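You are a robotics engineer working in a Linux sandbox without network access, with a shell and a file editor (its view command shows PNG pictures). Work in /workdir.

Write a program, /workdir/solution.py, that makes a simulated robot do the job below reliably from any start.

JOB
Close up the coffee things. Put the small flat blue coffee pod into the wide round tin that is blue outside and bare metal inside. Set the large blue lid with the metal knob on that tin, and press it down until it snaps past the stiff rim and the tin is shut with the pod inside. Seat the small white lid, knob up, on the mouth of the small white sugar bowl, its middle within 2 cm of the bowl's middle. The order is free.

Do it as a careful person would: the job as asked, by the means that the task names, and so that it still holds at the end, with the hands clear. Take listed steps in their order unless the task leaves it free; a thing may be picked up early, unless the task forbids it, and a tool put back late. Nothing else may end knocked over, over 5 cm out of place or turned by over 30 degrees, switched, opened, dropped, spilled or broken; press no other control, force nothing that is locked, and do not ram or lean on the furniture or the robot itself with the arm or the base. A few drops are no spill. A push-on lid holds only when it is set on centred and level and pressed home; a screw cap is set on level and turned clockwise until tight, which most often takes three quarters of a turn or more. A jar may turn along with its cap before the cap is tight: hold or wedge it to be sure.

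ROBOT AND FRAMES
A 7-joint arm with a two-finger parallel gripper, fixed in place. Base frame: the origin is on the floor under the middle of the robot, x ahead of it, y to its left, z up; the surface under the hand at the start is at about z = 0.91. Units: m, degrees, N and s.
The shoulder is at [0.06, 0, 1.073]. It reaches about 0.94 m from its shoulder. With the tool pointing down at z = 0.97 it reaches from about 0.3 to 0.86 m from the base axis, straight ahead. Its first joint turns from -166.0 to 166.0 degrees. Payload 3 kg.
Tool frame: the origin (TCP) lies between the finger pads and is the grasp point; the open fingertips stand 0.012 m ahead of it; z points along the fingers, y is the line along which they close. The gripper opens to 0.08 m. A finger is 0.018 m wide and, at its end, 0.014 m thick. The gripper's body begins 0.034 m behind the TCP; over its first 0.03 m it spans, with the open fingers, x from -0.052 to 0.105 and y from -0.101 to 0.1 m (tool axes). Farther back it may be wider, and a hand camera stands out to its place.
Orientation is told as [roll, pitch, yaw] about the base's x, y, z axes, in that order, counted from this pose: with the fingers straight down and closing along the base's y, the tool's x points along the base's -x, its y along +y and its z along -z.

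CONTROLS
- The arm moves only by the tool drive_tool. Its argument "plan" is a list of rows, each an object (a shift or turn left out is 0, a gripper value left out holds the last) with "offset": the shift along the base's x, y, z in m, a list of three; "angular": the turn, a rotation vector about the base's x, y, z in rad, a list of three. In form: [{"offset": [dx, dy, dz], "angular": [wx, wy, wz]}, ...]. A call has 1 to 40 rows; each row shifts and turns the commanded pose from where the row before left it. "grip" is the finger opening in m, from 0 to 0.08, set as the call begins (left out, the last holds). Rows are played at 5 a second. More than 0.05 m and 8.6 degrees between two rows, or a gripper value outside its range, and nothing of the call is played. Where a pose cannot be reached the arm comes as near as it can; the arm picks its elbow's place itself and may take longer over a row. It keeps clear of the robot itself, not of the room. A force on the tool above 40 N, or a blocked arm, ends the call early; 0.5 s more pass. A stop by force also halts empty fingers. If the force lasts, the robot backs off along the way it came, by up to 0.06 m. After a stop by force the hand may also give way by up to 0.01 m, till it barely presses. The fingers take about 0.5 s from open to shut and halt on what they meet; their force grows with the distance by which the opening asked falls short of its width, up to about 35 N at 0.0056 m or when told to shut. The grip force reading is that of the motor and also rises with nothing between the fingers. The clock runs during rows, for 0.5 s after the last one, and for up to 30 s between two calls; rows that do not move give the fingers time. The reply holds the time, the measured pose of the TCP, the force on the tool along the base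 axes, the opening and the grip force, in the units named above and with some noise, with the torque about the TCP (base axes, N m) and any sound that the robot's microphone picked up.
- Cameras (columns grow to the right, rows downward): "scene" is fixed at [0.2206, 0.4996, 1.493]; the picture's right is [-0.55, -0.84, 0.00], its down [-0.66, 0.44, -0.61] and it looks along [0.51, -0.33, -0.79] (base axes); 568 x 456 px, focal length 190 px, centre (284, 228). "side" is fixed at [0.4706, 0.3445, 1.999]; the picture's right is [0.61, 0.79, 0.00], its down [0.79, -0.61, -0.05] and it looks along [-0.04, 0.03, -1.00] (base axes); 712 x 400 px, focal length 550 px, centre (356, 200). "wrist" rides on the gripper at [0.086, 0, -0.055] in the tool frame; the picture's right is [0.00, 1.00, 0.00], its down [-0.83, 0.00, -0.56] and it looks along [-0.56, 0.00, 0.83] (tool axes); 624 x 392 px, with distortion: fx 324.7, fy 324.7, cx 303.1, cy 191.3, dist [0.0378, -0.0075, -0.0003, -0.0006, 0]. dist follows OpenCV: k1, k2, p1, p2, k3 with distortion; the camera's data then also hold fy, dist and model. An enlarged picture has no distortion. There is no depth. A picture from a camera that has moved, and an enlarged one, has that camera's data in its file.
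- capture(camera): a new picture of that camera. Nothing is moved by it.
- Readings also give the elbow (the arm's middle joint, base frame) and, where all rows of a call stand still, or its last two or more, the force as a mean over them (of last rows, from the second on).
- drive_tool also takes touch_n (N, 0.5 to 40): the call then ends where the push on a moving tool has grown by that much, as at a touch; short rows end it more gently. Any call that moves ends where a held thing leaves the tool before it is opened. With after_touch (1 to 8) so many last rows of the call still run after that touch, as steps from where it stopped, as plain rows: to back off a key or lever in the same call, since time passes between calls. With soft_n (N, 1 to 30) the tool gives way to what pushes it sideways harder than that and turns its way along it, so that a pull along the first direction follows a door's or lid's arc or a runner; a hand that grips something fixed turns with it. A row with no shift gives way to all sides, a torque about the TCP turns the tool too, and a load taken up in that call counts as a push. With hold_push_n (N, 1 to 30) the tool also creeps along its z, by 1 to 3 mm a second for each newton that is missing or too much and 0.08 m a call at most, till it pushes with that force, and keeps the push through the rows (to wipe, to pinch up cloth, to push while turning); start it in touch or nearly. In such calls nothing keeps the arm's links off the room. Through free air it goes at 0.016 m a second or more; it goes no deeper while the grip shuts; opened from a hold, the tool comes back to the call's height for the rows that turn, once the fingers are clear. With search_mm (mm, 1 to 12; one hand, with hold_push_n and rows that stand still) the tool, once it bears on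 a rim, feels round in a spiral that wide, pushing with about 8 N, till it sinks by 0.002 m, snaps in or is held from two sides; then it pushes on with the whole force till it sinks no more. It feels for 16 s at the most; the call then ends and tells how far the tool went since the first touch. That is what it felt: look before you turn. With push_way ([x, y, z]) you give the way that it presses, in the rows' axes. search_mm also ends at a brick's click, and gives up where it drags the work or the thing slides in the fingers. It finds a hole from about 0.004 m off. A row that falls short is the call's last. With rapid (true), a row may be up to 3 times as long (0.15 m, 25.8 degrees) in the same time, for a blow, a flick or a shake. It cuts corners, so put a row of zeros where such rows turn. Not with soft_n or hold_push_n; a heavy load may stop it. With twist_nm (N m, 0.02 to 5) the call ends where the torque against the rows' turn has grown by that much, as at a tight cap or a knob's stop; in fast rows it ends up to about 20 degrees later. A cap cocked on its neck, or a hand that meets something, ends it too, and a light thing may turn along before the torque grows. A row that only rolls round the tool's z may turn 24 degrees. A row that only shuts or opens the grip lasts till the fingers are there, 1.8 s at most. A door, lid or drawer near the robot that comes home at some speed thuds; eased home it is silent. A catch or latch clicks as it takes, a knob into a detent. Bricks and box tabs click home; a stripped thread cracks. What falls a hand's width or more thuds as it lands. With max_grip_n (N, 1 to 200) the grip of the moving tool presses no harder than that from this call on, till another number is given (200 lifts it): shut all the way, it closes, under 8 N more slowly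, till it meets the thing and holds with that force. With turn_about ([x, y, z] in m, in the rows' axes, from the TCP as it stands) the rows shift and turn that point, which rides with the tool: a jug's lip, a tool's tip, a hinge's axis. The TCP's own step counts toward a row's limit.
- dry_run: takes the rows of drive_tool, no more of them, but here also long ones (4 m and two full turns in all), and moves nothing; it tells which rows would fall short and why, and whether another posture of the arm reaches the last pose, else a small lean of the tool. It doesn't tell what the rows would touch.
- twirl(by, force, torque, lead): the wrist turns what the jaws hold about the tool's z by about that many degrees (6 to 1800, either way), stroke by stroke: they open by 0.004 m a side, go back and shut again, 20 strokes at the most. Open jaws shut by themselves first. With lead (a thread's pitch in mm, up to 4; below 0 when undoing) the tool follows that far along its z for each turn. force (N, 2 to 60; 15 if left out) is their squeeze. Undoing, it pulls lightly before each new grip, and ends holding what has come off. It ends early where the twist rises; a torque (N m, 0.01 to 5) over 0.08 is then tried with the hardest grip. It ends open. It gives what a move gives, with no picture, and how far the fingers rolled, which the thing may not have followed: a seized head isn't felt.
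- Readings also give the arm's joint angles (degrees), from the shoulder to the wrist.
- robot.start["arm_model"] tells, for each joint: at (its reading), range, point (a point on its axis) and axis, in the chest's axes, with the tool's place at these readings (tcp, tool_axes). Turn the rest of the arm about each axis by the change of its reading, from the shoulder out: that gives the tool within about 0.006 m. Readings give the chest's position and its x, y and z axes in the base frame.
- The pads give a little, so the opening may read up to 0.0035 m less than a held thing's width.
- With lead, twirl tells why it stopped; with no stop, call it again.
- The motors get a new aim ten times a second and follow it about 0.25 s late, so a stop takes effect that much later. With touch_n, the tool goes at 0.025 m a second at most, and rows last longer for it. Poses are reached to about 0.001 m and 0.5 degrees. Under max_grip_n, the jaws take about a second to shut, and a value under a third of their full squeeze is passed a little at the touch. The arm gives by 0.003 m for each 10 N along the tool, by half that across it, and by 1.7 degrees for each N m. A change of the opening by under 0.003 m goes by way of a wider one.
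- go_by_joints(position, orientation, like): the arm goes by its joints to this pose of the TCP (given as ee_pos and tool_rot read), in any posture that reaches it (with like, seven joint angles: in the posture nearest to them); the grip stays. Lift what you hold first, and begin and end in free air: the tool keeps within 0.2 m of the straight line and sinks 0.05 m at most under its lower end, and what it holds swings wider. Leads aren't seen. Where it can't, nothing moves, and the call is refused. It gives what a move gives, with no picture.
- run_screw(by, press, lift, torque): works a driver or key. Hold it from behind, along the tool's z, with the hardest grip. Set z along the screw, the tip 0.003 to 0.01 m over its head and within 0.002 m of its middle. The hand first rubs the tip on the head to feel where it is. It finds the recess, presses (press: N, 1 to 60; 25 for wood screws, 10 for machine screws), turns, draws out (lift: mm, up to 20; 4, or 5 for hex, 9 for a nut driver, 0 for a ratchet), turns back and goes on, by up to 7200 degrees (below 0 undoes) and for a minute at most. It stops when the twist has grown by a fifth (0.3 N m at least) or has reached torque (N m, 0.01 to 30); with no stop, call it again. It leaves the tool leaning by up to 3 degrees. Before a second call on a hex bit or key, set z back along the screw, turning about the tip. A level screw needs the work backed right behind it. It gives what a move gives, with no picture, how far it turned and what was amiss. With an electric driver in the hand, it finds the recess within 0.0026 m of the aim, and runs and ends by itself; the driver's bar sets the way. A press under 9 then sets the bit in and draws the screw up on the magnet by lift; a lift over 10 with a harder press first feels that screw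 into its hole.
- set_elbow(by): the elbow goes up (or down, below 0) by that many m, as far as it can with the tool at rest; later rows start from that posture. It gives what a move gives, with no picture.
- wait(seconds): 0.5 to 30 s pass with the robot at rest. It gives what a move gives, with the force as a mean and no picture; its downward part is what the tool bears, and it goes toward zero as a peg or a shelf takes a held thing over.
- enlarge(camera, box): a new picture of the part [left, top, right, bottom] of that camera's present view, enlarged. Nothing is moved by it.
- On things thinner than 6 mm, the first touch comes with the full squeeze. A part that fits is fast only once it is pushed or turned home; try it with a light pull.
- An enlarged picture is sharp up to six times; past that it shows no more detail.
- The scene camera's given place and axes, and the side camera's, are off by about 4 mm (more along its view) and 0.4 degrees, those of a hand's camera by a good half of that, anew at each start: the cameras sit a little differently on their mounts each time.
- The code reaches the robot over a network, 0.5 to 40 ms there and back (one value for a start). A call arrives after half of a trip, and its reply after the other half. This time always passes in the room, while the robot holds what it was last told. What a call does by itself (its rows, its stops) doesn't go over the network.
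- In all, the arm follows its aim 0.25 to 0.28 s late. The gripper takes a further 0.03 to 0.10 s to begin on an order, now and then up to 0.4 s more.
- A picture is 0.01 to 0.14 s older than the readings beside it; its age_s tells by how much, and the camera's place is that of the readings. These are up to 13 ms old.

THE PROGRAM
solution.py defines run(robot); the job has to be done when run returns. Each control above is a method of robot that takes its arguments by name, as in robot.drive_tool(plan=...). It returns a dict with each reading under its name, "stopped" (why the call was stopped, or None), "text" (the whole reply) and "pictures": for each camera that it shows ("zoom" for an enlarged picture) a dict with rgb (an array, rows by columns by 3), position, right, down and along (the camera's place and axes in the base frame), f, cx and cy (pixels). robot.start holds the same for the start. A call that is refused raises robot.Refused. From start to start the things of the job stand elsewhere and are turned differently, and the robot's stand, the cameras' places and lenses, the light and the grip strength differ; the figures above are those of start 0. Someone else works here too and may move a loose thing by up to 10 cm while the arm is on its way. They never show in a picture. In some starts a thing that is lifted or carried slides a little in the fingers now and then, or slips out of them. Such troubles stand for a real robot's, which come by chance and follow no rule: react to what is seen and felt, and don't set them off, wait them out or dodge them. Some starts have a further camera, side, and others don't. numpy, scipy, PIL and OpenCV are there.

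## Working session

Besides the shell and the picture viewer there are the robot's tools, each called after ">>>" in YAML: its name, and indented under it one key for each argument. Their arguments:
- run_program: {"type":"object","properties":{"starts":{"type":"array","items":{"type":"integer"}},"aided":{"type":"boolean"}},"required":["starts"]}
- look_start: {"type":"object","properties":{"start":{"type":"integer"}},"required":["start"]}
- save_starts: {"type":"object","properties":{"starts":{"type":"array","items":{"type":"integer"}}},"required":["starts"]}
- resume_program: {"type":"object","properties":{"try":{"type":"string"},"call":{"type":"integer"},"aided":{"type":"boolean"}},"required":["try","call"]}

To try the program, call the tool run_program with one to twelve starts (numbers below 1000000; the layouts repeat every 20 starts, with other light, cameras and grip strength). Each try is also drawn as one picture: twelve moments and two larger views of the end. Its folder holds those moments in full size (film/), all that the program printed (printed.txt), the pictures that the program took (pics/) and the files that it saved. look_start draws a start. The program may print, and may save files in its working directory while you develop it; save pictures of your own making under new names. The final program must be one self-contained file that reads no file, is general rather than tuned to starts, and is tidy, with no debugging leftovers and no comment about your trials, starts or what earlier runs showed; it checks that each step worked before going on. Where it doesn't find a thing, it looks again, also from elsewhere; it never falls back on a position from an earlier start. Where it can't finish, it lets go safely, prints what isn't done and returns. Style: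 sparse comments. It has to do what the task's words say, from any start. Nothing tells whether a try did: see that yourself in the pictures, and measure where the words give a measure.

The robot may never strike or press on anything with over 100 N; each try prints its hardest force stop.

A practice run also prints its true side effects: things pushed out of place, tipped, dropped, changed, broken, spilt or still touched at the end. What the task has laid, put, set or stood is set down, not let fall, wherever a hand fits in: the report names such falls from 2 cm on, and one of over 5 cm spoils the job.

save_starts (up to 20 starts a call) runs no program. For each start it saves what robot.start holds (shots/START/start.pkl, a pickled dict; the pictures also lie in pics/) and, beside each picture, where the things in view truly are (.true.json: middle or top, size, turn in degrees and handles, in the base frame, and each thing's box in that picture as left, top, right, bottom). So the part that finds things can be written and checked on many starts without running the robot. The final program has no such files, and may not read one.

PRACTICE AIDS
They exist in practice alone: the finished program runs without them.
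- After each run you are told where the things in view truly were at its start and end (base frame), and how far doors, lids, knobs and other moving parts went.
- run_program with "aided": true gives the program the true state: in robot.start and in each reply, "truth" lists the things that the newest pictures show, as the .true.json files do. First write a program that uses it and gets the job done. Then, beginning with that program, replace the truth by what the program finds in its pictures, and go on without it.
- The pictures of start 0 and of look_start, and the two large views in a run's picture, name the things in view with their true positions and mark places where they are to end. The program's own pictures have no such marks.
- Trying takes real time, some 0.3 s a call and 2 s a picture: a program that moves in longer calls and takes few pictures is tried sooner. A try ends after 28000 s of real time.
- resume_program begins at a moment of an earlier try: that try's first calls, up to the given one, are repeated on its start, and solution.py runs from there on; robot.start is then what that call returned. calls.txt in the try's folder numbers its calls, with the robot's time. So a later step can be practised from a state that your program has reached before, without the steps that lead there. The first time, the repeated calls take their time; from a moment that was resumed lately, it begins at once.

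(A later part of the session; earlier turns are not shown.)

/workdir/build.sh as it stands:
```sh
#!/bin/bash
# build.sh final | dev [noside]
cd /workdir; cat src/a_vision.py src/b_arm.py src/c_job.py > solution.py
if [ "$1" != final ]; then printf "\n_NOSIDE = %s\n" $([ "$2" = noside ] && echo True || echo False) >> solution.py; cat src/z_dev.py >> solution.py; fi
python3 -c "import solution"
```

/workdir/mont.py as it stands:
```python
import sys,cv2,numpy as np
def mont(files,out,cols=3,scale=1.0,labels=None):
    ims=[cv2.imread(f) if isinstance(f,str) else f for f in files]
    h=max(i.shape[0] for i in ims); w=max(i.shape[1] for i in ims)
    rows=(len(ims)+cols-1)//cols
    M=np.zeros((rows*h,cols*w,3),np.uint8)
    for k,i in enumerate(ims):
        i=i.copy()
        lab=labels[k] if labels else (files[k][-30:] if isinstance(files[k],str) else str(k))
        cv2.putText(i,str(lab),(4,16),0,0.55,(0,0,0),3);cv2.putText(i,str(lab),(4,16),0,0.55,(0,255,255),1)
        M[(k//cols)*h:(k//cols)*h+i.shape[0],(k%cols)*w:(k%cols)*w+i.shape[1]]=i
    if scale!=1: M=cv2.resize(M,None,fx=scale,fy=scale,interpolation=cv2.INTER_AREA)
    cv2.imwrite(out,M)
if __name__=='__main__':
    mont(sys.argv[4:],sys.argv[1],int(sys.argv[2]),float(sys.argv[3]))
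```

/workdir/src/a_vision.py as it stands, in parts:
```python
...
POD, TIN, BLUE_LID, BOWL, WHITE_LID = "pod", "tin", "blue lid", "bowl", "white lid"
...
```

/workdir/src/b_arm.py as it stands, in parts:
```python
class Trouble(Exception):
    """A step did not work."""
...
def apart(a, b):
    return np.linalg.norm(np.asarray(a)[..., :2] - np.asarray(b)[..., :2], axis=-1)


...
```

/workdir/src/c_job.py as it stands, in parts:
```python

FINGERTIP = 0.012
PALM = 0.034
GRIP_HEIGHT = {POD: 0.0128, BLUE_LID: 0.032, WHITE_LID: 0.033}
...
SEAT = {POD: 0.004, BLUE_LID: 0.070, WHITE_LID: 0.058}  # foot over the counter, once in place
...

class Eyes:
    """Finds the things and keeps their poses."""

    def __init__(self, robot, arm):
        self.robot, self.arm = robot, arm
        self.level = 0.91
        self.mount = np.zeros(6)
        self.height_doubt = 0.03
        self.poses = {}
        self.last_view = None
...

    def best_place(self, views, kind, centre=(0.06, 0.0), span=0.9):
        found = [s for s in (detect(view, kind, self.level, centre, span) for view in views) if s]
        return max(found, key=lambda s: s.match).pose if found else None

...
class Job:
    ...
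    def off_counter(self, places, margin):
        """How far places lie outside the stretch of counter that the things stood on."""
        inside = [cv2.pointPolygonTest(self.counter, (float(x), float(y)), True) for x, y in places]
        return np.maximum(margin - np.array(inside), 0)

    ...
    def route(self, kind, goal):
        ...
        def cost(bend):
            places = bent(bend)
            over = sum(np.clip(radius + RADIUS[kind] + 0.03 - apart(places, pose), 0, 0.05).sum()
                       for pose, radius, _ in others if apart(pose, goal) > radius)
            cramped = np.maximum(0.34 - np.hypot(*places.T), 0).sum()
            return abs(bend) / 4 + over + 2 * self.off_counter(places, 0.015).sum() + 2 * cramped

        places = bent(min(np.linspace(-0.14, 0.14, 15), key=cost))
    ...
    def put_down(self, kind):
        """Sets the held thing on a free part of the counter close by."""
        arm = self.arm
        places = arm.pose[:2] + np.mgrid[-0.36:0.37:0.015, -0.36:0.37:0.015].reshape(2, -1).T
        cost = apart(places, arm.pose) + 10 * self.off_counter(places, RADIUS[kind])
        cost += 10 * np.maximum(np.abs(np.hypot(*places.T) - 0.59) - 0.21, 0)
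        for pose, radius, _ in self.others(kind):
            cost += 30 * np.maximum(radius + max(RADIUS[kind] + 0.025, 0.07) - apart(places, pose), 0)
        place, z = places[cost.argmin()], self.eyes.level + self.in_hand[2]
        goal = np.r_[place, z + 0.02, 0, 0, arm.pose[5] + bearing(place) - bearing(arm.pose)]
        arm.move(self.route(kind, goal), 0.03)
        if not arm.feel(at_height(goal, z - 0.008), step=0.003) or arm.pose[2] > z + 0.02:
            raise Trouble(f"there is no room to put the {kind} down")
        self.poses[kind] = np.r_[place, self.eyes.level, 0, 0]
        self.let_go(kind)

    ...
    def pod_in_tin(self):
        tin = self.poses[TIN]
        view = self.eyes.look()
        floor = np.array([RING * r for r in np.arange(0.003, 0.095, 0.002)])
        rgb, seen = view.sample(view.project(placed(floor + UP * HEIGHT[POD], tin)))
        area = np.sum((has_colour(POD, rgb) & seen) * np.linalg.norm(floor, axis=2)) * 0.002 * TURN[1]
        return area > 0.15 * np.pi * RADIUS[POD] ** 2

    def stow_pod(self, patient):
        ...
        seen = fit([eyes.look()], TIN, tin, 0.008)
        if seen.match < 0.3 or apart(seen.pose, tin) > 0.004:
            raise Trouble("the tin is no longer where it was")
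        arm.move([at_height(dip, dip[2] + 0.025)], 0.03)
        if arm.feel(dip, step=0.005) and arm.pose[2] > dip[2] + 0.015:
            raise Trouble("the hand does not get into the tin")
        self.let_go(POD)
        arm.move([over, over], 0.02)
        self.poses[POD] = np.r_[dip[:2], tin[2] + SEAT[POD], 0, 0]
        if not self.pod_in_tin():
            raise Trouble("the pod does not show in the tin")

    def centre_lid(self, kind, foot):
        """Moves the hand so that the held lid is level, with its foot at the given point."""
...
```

```bash
cd /workdir && ls runs/011_start5/pics | grep png | tail -14 | tr '\n' ' '; grep -E "locate\['(pod|white)" runs/011_start2/log.txt runs/011_start5/log.txt | cut -c1-140; grep -n "capture" runs/011_start5/calls.txt | grep -E " 161.8| 15[0-9]\." 
```

```text
200_wrist.png 203_wrist.png 206_wrist.png 213_wrist.png 217_wrist.png 221_wrist.png 224_wrist.png 227_wrist.png 230_wrist.png 236_wrist.png 240_wrist.png 241_wrist.png 254_wrist.png 259_wrist.png runs/011_start2/log.txt:* t8.2 locate['pod'] -> [0.2796,0.2711,0.91,0.0,0.0] err[1.6,2.1,0.0] tilt 0.0/0
runs/011_start2/log.txt:* t12.2 locate['white lid'] -> [0.49,0.1663,0.91,0.0,0.0] err[2.0,1.3,0.0] tilt 0.0/0
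runs/011_start2/log.txt:* t36.8 locate['pod'] -> [0.2781,0.2697,0.9095,0.0,0.0] err[0.1,0.7,-0.5] tilt 0.0/0
runs/011_start2/log.txt:* t50.8 locate['pod'] -> [0.3435,0.2367,0.9095,0.0,0.0] err[-0.5,0.7,-0.5] tilt 0.0/0
runs/011_start2/log.txt:* t112.1 locate['white lid'] -> [0.4878,0.1661,0.9095,0.0,0.0] err[-0.2,1.1,-0.5] tilt 0.0/0
runs/011_start5/log.txt:* t8.6 locate['pod'] -> [0.4942,0.2728,0.91,0.0,0.0] err[1.2,-1.2,0.0] tilt 0.0/0
runs/011_start5/log.txt:* t12.8 locate['white lid'] -> [0.5858,-0.126,0.91,0.0,0.0] err[-0.2,-1.0,0.0] tilt 0.0/0
runs/011_start5/log.txt:* t35.1 locate['pod'] -> [0.4931,0.2748,0.91,0.0,0.0] err[0.1,0.8,-0.0] tilt 0.0/0
runs/011_start5/log.txt:* t154.0 locate['white lid'] -> [0.5862,-0.1241,0.91,0.0,0.0] err[0.2,0.9,-0.0] tilt 0.0/0
runs/011_start5/log.txt:* t169.4 locate['white lid'] -> [0.5177,-0.1034,0.91,0.0,0.0] err[0.7,0.6,-0.0] tilt 0.0/0
176:176 151.6 s capture
179:179 154.0 s capture
182:182 155.5 s capture
188:188 161.8 s capture
```

```bash
cd /workdir && python3 - <<'EOF'
c=open('src/c_job.py').read()
c=c.replace('''        self.poses[POD] = np.r_[dip[:2], tin[2] + SEAT[POD], 0, 0]
        if not self.pod_in_tin():
            raise Trouble("the pod does not show in the tin")
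''','''        if not self.pod_in_tin():
            raise Trouble("the pod does not show in the tin")
        del self.poses[POD]
''')
c=c.replace('''            cramped = np.maximum(0.34 - np.hypot(*places.T), 0).sum()
            return abs(bend) / 4 + over + 2 * self.off_counter(places, 0.015).sum() + 2 * cramped
''','''            return abs(bend) / 4 + over + 2 * np.sum(self.off_counter(places, 0.015) + strain(places))
''')
c=c.replace('''        cost += 10 * np.maximum(np.abs(np.hypot(*places.T) - 0.59) - 0.21, 0)
''','''        cost += 10 * strain(places)
''')
c=c.replace('''class Eyes:
''','''def strain(places):
    """How far places lie outside the ring round the shoulder in which the arm works freely."""
    return np.maximum(np.abs(apart(places, SHOULDER) - 0.515) - 0.215, 0)


class Eyes:
''')
c=c.replace("FINGERTIP = 0.012\n","SHOULDER = (0.06, 0.0)\nFINGERTIP = 0.012\n").replace("centre=(0.06, 0.0)","centre=SHOULDER")
open('src/c_job.py','w').write(c)
EOF
./build.sh dev
```

```text
(no output)
```

>>> run_program:
  starts: [3,5,6,7,8,9,11,12]
  aided: true

```text
start 3: the program ran to its end; ended at 143 s after 158 calls; force stops 0; side effects: none; picture: runs/012_start3/film.png
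truly, at the start (base frame, m): decaf pod middle [0.375, 0.706, 0.915], turned 136.0 degrees; biscuit tin middle [0.45, 0.561, 0.952], turned -130.0 degrees; sugar bowl lid middle [0.467, 0.149, 0.928], turned 98.0 degrees; sugar bowl middle [0.506, 0.332, 0.942], turned 162.0 degrees
truly, at the end (base frame, m): decaf pod middle [0.326, 0.64, 0.915], turned 148.0 degrees; biscuit tin middle [0.45, 0.562, 0.952], turned -130.0 degrees; sugar bowl lid middle [0.506, 0.333, 0.986], turned 113.0 degrees; sugar bowl middle [0.506, 0.332, 0.942], turned 162.0 degrees; lid middle [0.45, 0.562, 0.998], turned -117.0 degrees; dish brush middle [0.544, 0.969, 1.046], turned -50.0 degrees
truly, parts that move: tap lever turns from 0 (shut) to 40 (open) degrees: -0 at the start, -0 to -0 on the way, -0 at the end; tap spout turns from 0 (shut) to 60 (open) degrees: 0 at the start, 0 to 0 on the way, 0 at the end
pod: the pod is no longer where it was
pod: the hand met something
pod: the hand met something
pod: the hand met something

start 5: the program ran to its end; ended at 122 s after 129 calls; force stops 0; side effects: none; picture: runs/012_start5/film.png
truly, at the start (base frame, m): decaf pod middle [0.493, 0.274, 0.915], turned -127.0 degrees; biscuit tin middle [0.76, 0.195, 0.952], turned 86.0 degrees; sugar bowl lid middle [0.586, -0.125, 0.928], turned 1.0 degrees; sugar bowl middle [0.558, 0.158, 0.942], turned 118.0 degrees
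truly, at the end (base frame, m): decaf pod middle [0.751, 0.242, 0.919], turned -113.0 degrees; biscuit tin middle [0.762, 0.195, 0.952], turned 86.0 degrees; sugar bowl lid middle [0.558, 0.158, 0.986], turned 29.0 degrees; sugar bowl middle [0.558, 0.158, 0.942], turned 118.0 degrees; lid middle [0.761, 0.195, 0.999], turned -163.0 degrees; dish brush middle [1.12, 0.35, 1.046], turned -95.0 degrees; tap spout middle [0.872, 0.614, 1.182], turned to 0.0 degrees (shut 0.0, open 60.0)
truly, parts that move: spray bottle trigger turns from 0 (shut) to 20 (open) degrees: -0 at the start, -0 to -0 on the way, -0 at the end; tap lever turns from 0 (shut) to 40 (open) degrees: -0 at the start, -0 to -0 on the way, -0 at the end; tap spout turns from 0 (shut) to 60 (open) degrees: 0 at the start, 0 to 0 on the way, 0 at the end

start 6: the program ran to its end; ended at 150 s after 159 calls; force stops 0; side effects: none; picture: runs/012_start6/film.png
truly, at the start (base frame, m): decaf pod middle [0.215, 0.392, 0.915], turned -26.0 degrees; biscuit tin middle [0.414, 0.644, 0.952], turned -32.0 degrees; sugar bowl lid middle [0.467, 0.185, 0.928], turned -34.0 degrees; sugar bowl middle [0.339, 0.286, 0.942], turned -43.0 degrees
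truly, at the end (base frame, m): decaf pod middle [0.374, 0.675, 0.919], turned -81.0 degrees; biscuit tin middle [0.414, 0.645, 0.952], turned -32.0 degrees; sugar bowl lid middle [0.339, 0.285, 0.986], turned -16.0 degrees; sugar bowl middle [0.339, 0.286, 0.942], turned -43.0 degrees; lid middle [0.414, 0.645, 0.997], turned -114.0 degrees; tap spout middle [0.217, 1.016, 1.182], turned to 0.0 degrees (shut 0.0, open 60.0)
truly, parts that move: tap spout turns from 0 (shut) to 60 (open) degrees: 0 at the start, 0 to 0 on the way, 0 at the end; spray bottle trigger turns from 0 (shut) to 20 (open) degrees: -0 at the start, -0 to -0 on the way, -0 at the end; tap lever turns from 0 (shut) to 40 (open) degrees: -0 at the start, -0 to -0 on the way, -0 at the end
pod: the pod has slid in the fingers

start 7: the program ran to its end; ended at 128 s after 127 calls; force stops 0; side effects: none; picture: runs/012_start7/film.png
truly, at the start (base frame, m): decaf pod middle [0.19, 0.421, 0.915], turned 109.0 degrees; biscuit tin middle [0.344, 0.551, 0.952], turned 47.0 degrees; sugar bowl lid middle [0.561, 0.144, 0.928], turned 153.0 degrees; sugar bowl middle [0.326, 0.299, 0.942], turned 63.0 degrees; lid middle [0.669, 0.358, 0.927], turned -135.0 degrees
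truly, at the end (base frame, m): decaf pod middle [0.304, 0.58, 0.919], turned 79.0 degrees; biscuit tin middle [0.345, 0.553, 0.952], turned 48.0 degrees; sugar bowl lid middle [0.327, 0.3, 0.986], turned -179.0 degrees; sugar bowl middle [0.326, 0.299, 0.942], turned 64.0 degrees; lid middle [0.344, 0.553, 0.997], turned -105.0 degrees
truly, parts that move: tap lever turns from 0 (shut) to 40 (open) degrees: -0 at the start, -0 to -0 on the way, -0 at the end; tap spout turns from 0 (shut) to 60 (open) degrees: 0 at the start, 0 to 0 on the way, 0 at the end

start 8: the program ran to its end; ended at 127 s after 133 calls; force stops 0; side effects: none; picture: runs/012_start8/film.png
truly, at the start (base frame, m): decaf pod middle [0.246, 0.392, 0.915], turned 134.0 degrees; biscuit tin middle [0.358, 0.602, 0.952], turned -71.0 degrees; sugar bowl lid middle [0.436, 0.198, 0.928], turned 37.0 degrees; sugar bowl middle [0.282, 0.288, 0.942], turned -1.0 degrees
truly, at the end (base frame, m): decaf pod middle [0.317, 0.632, 0.919], turned -156.0 degrees; biscuit tin middle [0.358, 0.604, 0.952], turned -71.0 degrees; sugar bowl lid middle [0.281, 0.289, 0.986], turned 61.0 degrees; sugar bowl middle [0.281, 0.288, 0.942], turned -1.0 degrees; lid middle [0.359, 0.604, 0.997], turned -106.0 degrees; tap spout middle [0.182, 0.98, 1.182], turned to 0.0 degrees (shut 0.0, open 60.0); dish brush middle [0.544, 0.969, 1.046], turned -50.0 degrees
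truly, parts that move: tap spout turns from 0 (shut) to 60 (open) degrees: 0 at the start, 0 to 0 on the way, 0 at the end; tap lever turns from 0 (shut) to 40 (open) degrees: -0 at the start, -0 to -0 on the way, -0 at the end

start 9: the program ran to its end; ended at 122 s after 121 calls; force stops 0; side effects: none; picture: runs/012_start9/film.png
truly, at the start (base frame, m): decaf pod middle [0.286, 0.33, 0.915], turned 134.0 degrees; biscuit tin middle [0.336, 0.524, 0.952], turned -119.0 degrees; sugar bowl lid middle [0.389, 0.151, 0.928], turned 4.0 degrees; sugar bowl middle [0.141, 0.381, 0.942], turned -126.0 degrees
truly, at the end (base frame, m): decaf pod middle [0.385, 0.552, 0.919], turned 135.0 degrees; biscuit tin middle [0.422, 0.518, 0.952], turned -116.0 degrees; sugar bowl lid middle [0.14, 0.381, 0.986], turned 52.0 degrees; sugar bowl middle [0.141, 0.381, 0.942], turned -126.0 degrees; lid middle [0.422, 0.518, 0.997], turned -116.0 degrees; dish brush middle [0.509, 0.933, 1.046], turned -50.0 degrees; spray bottle middle [0.855, 0.644, 1.161], turned -45.0 degrees

start 11: the program ran to its end; ended at 138 s after 150 calls; force stops 0; side effects: none; picture: runs/012_start11/film.png
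truly, at the start (base frame, m): decaf pod middle [0.171, 0.471, 0.915], turned -9.0 degrees; biscuit tin middle [0.437, 0.578, 0.952], turned -160.0 degrees; sugar bowl lid middle [0.43, 0.171, 0.928], turned 158.0 degrees; sugar bowl middle [0.31, 0.377, 0.942], turned -152.0 degrees
truly, at the end (base frame, m): decaf pod middle [0.399, 0.614, 0.919], turned 2.0 degrees; biscuit tin middle [0.436, 0.579, 0.952], turned -160.0 degrees; sugar bowl lid middle [0.311, 0.378, 0.986], turned -174.0 degrees; sugar bowl middle [0.311, 0.377, 0.942], turned -151.0 degrees; lid middle [0.437, 0.579, 0.997], turned -113.0 degrees; dish brush middle [0.544, 0.969, 1.046], turned -50.0 degrees
truly, parts that move: spray bottle trigger turns from 0 (shut) to 20 (open) degrees: -0 at the start, -0 to -0 on the way, -0 at the end; tap lever turns from 0 (shut) to 40 (open) degrees: -0 at the start, -0 to -0 on the way, -0 at the end
pod: the pod is no longer where it was

start 12: the program ran to its end; ended at 147 s after 157 calls; force stops 0; side effects: none; picture: runs/012_start12/film.png
truly, at the start (base frame, m): decaf pod middle [0.425, 0.392, 0.915], turned -17.0 degrees; biscuit tin middle [0.424, 0.674, 0.952], turned 31.0 degrees; sugar bowl lid middle [0.44, 0.202, 0.928], turned -117.0 degrees; sugar bowl middle [0.304, 0.304, 0.942], turned 4.0 degrees
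truly, at the end (base frame, m): decaf pod middle [0.384, 0.702, 0.919], turned -77.0 degrees; biscuit tin middle [0.424, 0.674, 0.952], turned 31.0 degrees; sugar bowl lid middle [0.304, 0.304, 0.986], turned -97.0 degrees; sugar bowl middle [0.304, 0.304, 0.942], turned 4.0 degrees; lid middle [0.424, 0.674, 0.998], turned -110.0 degrees; dish brush middle [0.544, 0.969, 1.046], turned -50.0 degrees; tap spout middle [0.182, 0.98, 1.182], turned to 0.0 degrees (shut 0.0, open 60.0); tap lever middle [0.28, 0.993, 0.982], turned to -0.0 degrees (shut 0.0, open 40.0)
truly, parts that move: tap spout turns from 0 (shut) to 60 (open) degrees: 0 at the start, 0 to 0 on the way, 0 at the end; spray bottle trigger turns from 0 (shut) to 20 (open) degrees: -0 at the start, -0 to -0 on the way, -0 at the end; tap lever turns from 0 (shut) to 40 (open) degrees: -0 at the start, -0 to -0 on the way, -0 at the end
pod: the tin is no longer where it was
```

```bash
cd /workdir && grep -n -B5 -m1 "met something" runs/012_start3/log.txt | cut -c1-200; grep -E "^\*" runs/012_start9/log.txt | grep tin | cut -c1-120;  grep -E "^\*" runs/012_start12/log.txt | sed -n 7,20p | cut -c1-140; grep -E "slide" runs/012_start6/log.txt | cut -c1-140
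```

```text
56-  61 capture 
57-* t49.9 locate['pod'] -> [0.3263,0.64,0.9093,0.0,0.0] err[0.3,-0.0,-0.7] tilt 0.0/0
58-  63 drive n18 {'grip': 0.063} t54.0 [0.3255,0.6413,0.9907] [-0.4,0.1,-27.1] F0.6 g0.0633 J[74,30,-9,88,5,63,92] 
59-  64 capture 
60-  65 drive n13 {'touch_n': 5} t56.7 [0.3259,0.6395,0.9502] [0.1,0.1,-27.1] F1.0 g0.0633 J[74,32,-8,91,5,57,91] {'stopped in row 10': "the force on the tool changed by as much as was asked; the comm
61:* t56.7 pick['pod'] TROUBLE the hand met something
* t5.4 locate['tin'] -> [0.3348,0.5291,0.91,0.0,0.0] err[-1.2,5.1,0.5] tilt 0.0/0
* t40.2 locate['tin'] -> [0.4205,0.5174,0.9094,0.0,0.0] err[-0.5,0.4,-0.1] tilt 0.0/0
* t63.8 pod_in_tin[] -> True 
* t66.3 locate['tin'] -> [0.4208,0.5172,0.9094,0.0,0.0] err[-0.2,0.2,-0.1] tilt 0.0/0
* t93.7 shut_tin[] -> None 
* t32.4 locate['tin'] -> [0.4237,0.6744,0.9096,0.0,0.0] err[-0.3,0.4,0.1] tilt 0.0/0
* t34.4 locate['pod'] -> [0.4253,0.3924,0.9096,0.0,0.0] err[0.3,0.4,-0.4] tilt 0.0/0
* t46.1 pick['pod'] -> None 
* t48.2 pod_slide[] -> 0.0 true -0.0003
* t51.1 stow_pod[True] TROUBLE the tin is no longer where it was
* t60.4 let_go['pod'] -> None [([0.331,0.534,0.915],0),([0.424,0.674,0.952],0)]
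* t60.4 put_down['pod'] -> None 
* t61.9 recover['pod'] -> None 
* t63.5 locate['tin'] -> [0.4241,0.6741,0.9096,0.0,0.0] err[0.1,0.1,0.1] tilt 0.0/0
* t65.1 locate['pod'] -> [0.3307,0.5339,0.9096,0.0,0.0] err[-0.3,-0.1,-0.4] tilt 0.0/0
* t76.0 pick['pod'] -> None 
* t76.8 pod_slide[] -> 0.0 true -0.0014
* t83.0 let_go['pod'] -> None [([0.383,0.702,0.919],0),([0.424,0.674,0.952],0)]
* t84.9 pod_in_tin[] -> True 
* t50.6 pod_slide[] -> 0.0062 true 0.0047
* t76.5 pod_slide[] -> 0.0 true -0.0008
```

View /workdir/runs/012_start3/film.png

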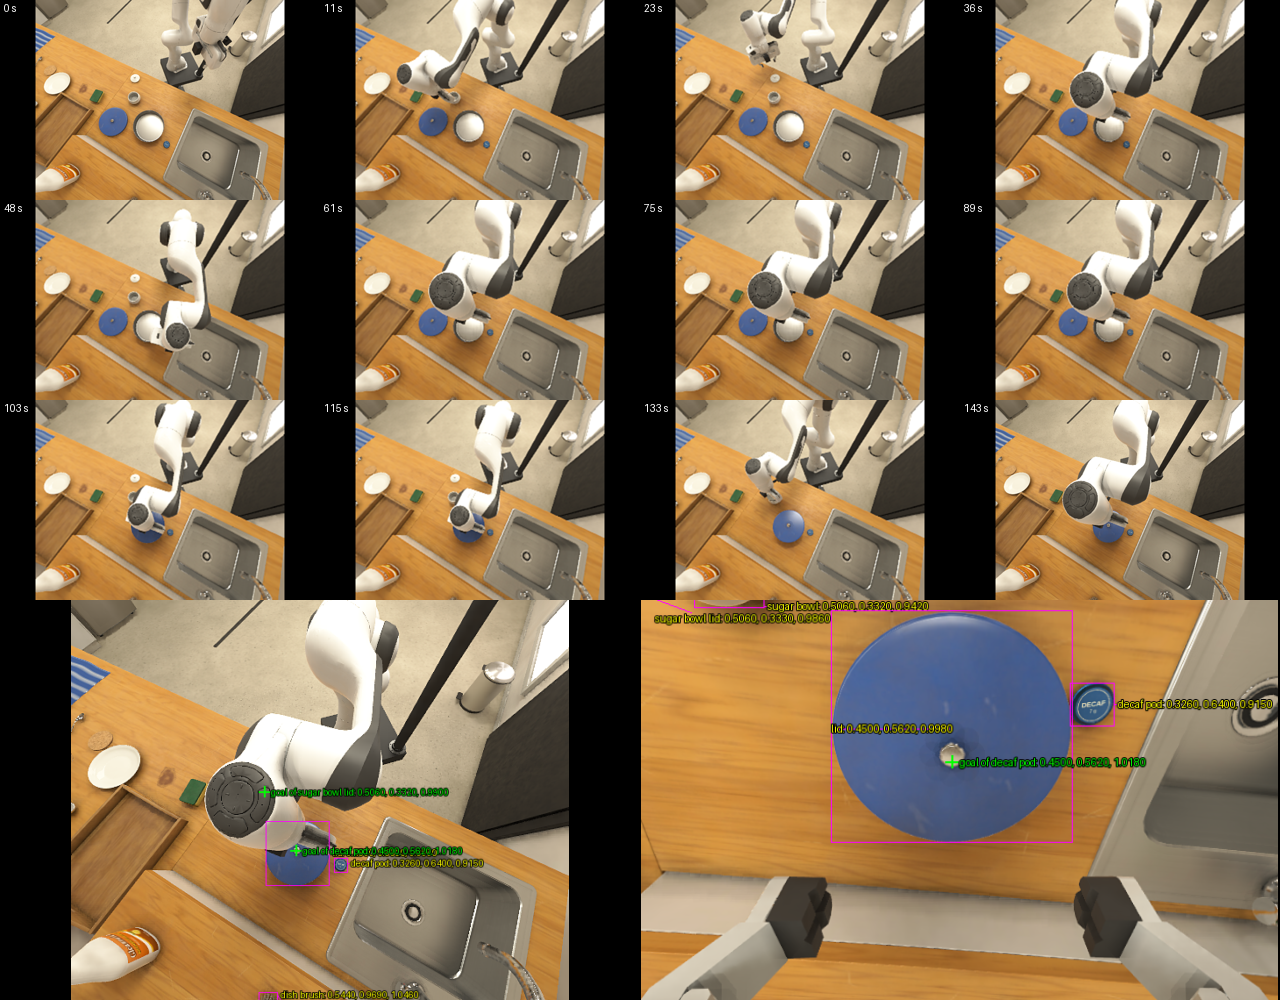

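```bash
cd /workdir && cat > pics_at.py <<'EOF'
import sys,re,glob,os,json
import numpy as np
from PIL import Image
def pics(run):
    """(call number, time, file) of each captured picture"""
    calls=[l.split() for l in open(run+'/calls.txt') if re.search('capture|enlarge',l)]
    fs=sorted(f for f in glob.glob(run+'/pics/*.png') if not os.path.basename(f).startswith('000'))
    return [(int(c[0]),float(c[1]),f) for c,f in zip(calls,fs)]
def load(f):
    d=json.load(open(f[:-4]+'.json')); d['rgb']=np.array(Image.open(f).convert('RGB')); return d
if __name__=='__main__':
    run=sys.argv[1]
    for n,t,f in pics(run):
        if len(sys.argv)<3 or any(abs(t-float(x))<0.06 for x in sys.argv[2:]): print(f)
EOF
A=$(python3 pics_at.py runs/012_start12 51.1 84.9); echo $A; cat $(echo $A | cut -d' ' -f1 | sed s/png/json/) | tr -d ' \n' | cut -c1-500; echo; B=$(ls runs/012_start12/pics/*.png | tail -4); python3 mont.py /tmp/m.png 2 1 $A $B
```

```text
(no output)
```

View /tmp/m.png

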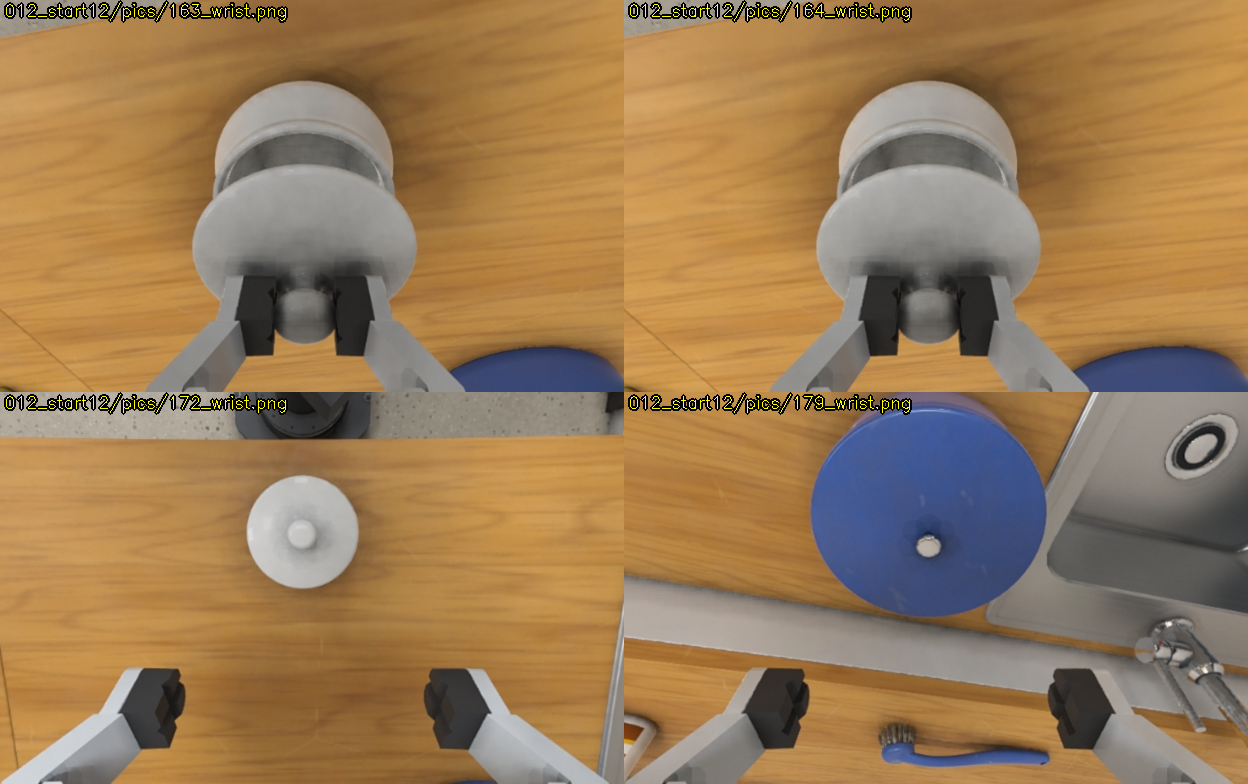

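```bash
cd /workdir && grep -E "capture" runs/012_start12/calls.txt | awk '{printf "%s:%s ", $1,$2}' | cut -c1-400; echo; ls runs/012_start12/pics/*.png | wc -l; ls runs/012_start12/pics | head -30 | tr '\n' ' '; grep -c capture runs/012_start12/calls.txt; grep -n -B3 "no longer" runs/012_start12/log.txt | cut -c1-150
```

```text
5:3.9 10:6.4 13:8.4 16:9.9 19:11.9 22:15.7 25:18.9 28:22.0 31:26.4 36:32.4 40:34.4 43:36.8 45:39.9 50:45.0 53:48.2 55:51.2 64:63.5 68:65.1 71:66.7 74:70.5 78:74.9 81:76.8 83:79.0 88:85.0 93:87.5 98:90.1 101:91.7 103:94.8 106:97.3 110:103.8 119:112.6 127:123.1 130:125.0 133:126.8 135:130.2 139:133.4 143:136.9 144:136.9 151:145.1 157:147.5 

43
000_scene.json 000_scene.png 000_side.json 000_side.png 000_wrist.json 000_wrist.png 005_wrist.json 005_wrist.png 011_wrist.json 011_wrist.png 014_wrist.json 014_wrist.png 017_wrist.json 017_wrist.png 021_wrist.json 021_wrist.png 024_wrist.json 024_wrist.png 028_wrist.json 028_wrist.png 031_wrist.json 031_wrist.png 035_wrist.json 035_wrist.png 041_wrist.json 041_wrist.png 045_wrist.json 045_wrist.png 048_wrist.json 048_wrist.png 40
50-* t48.2 pod_slide[] -> 0.0 true -0.0003
51-  54 drive n12  t51.1 [0.3902,0.6992,1.0443] [22.2,8.1,37.6] F-0.1 g0.0402 J[62,46,-6,55,28,79,17] 
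52-  55 capture 
53:* t51.1 stow_pod[True] TROUBLE the tin is no longer where it was
```

```bash
cd /workdir && sed -i 's/<0.06/<0.16/' pics_at.py && A=$(python3 pics_at.py runs/012_start12 51.2 79.0 85.0 48.2); echo $A; python3 mont.py /tmp/m.png 2 0.8 $A
```

```text
runs/012_start12/pics/060_wrist.png runs/012_start12/pics/063_wrist.png runs/012_start12/pics/095_wrist.png runs/012_start12/pics/101_wrist.png
```

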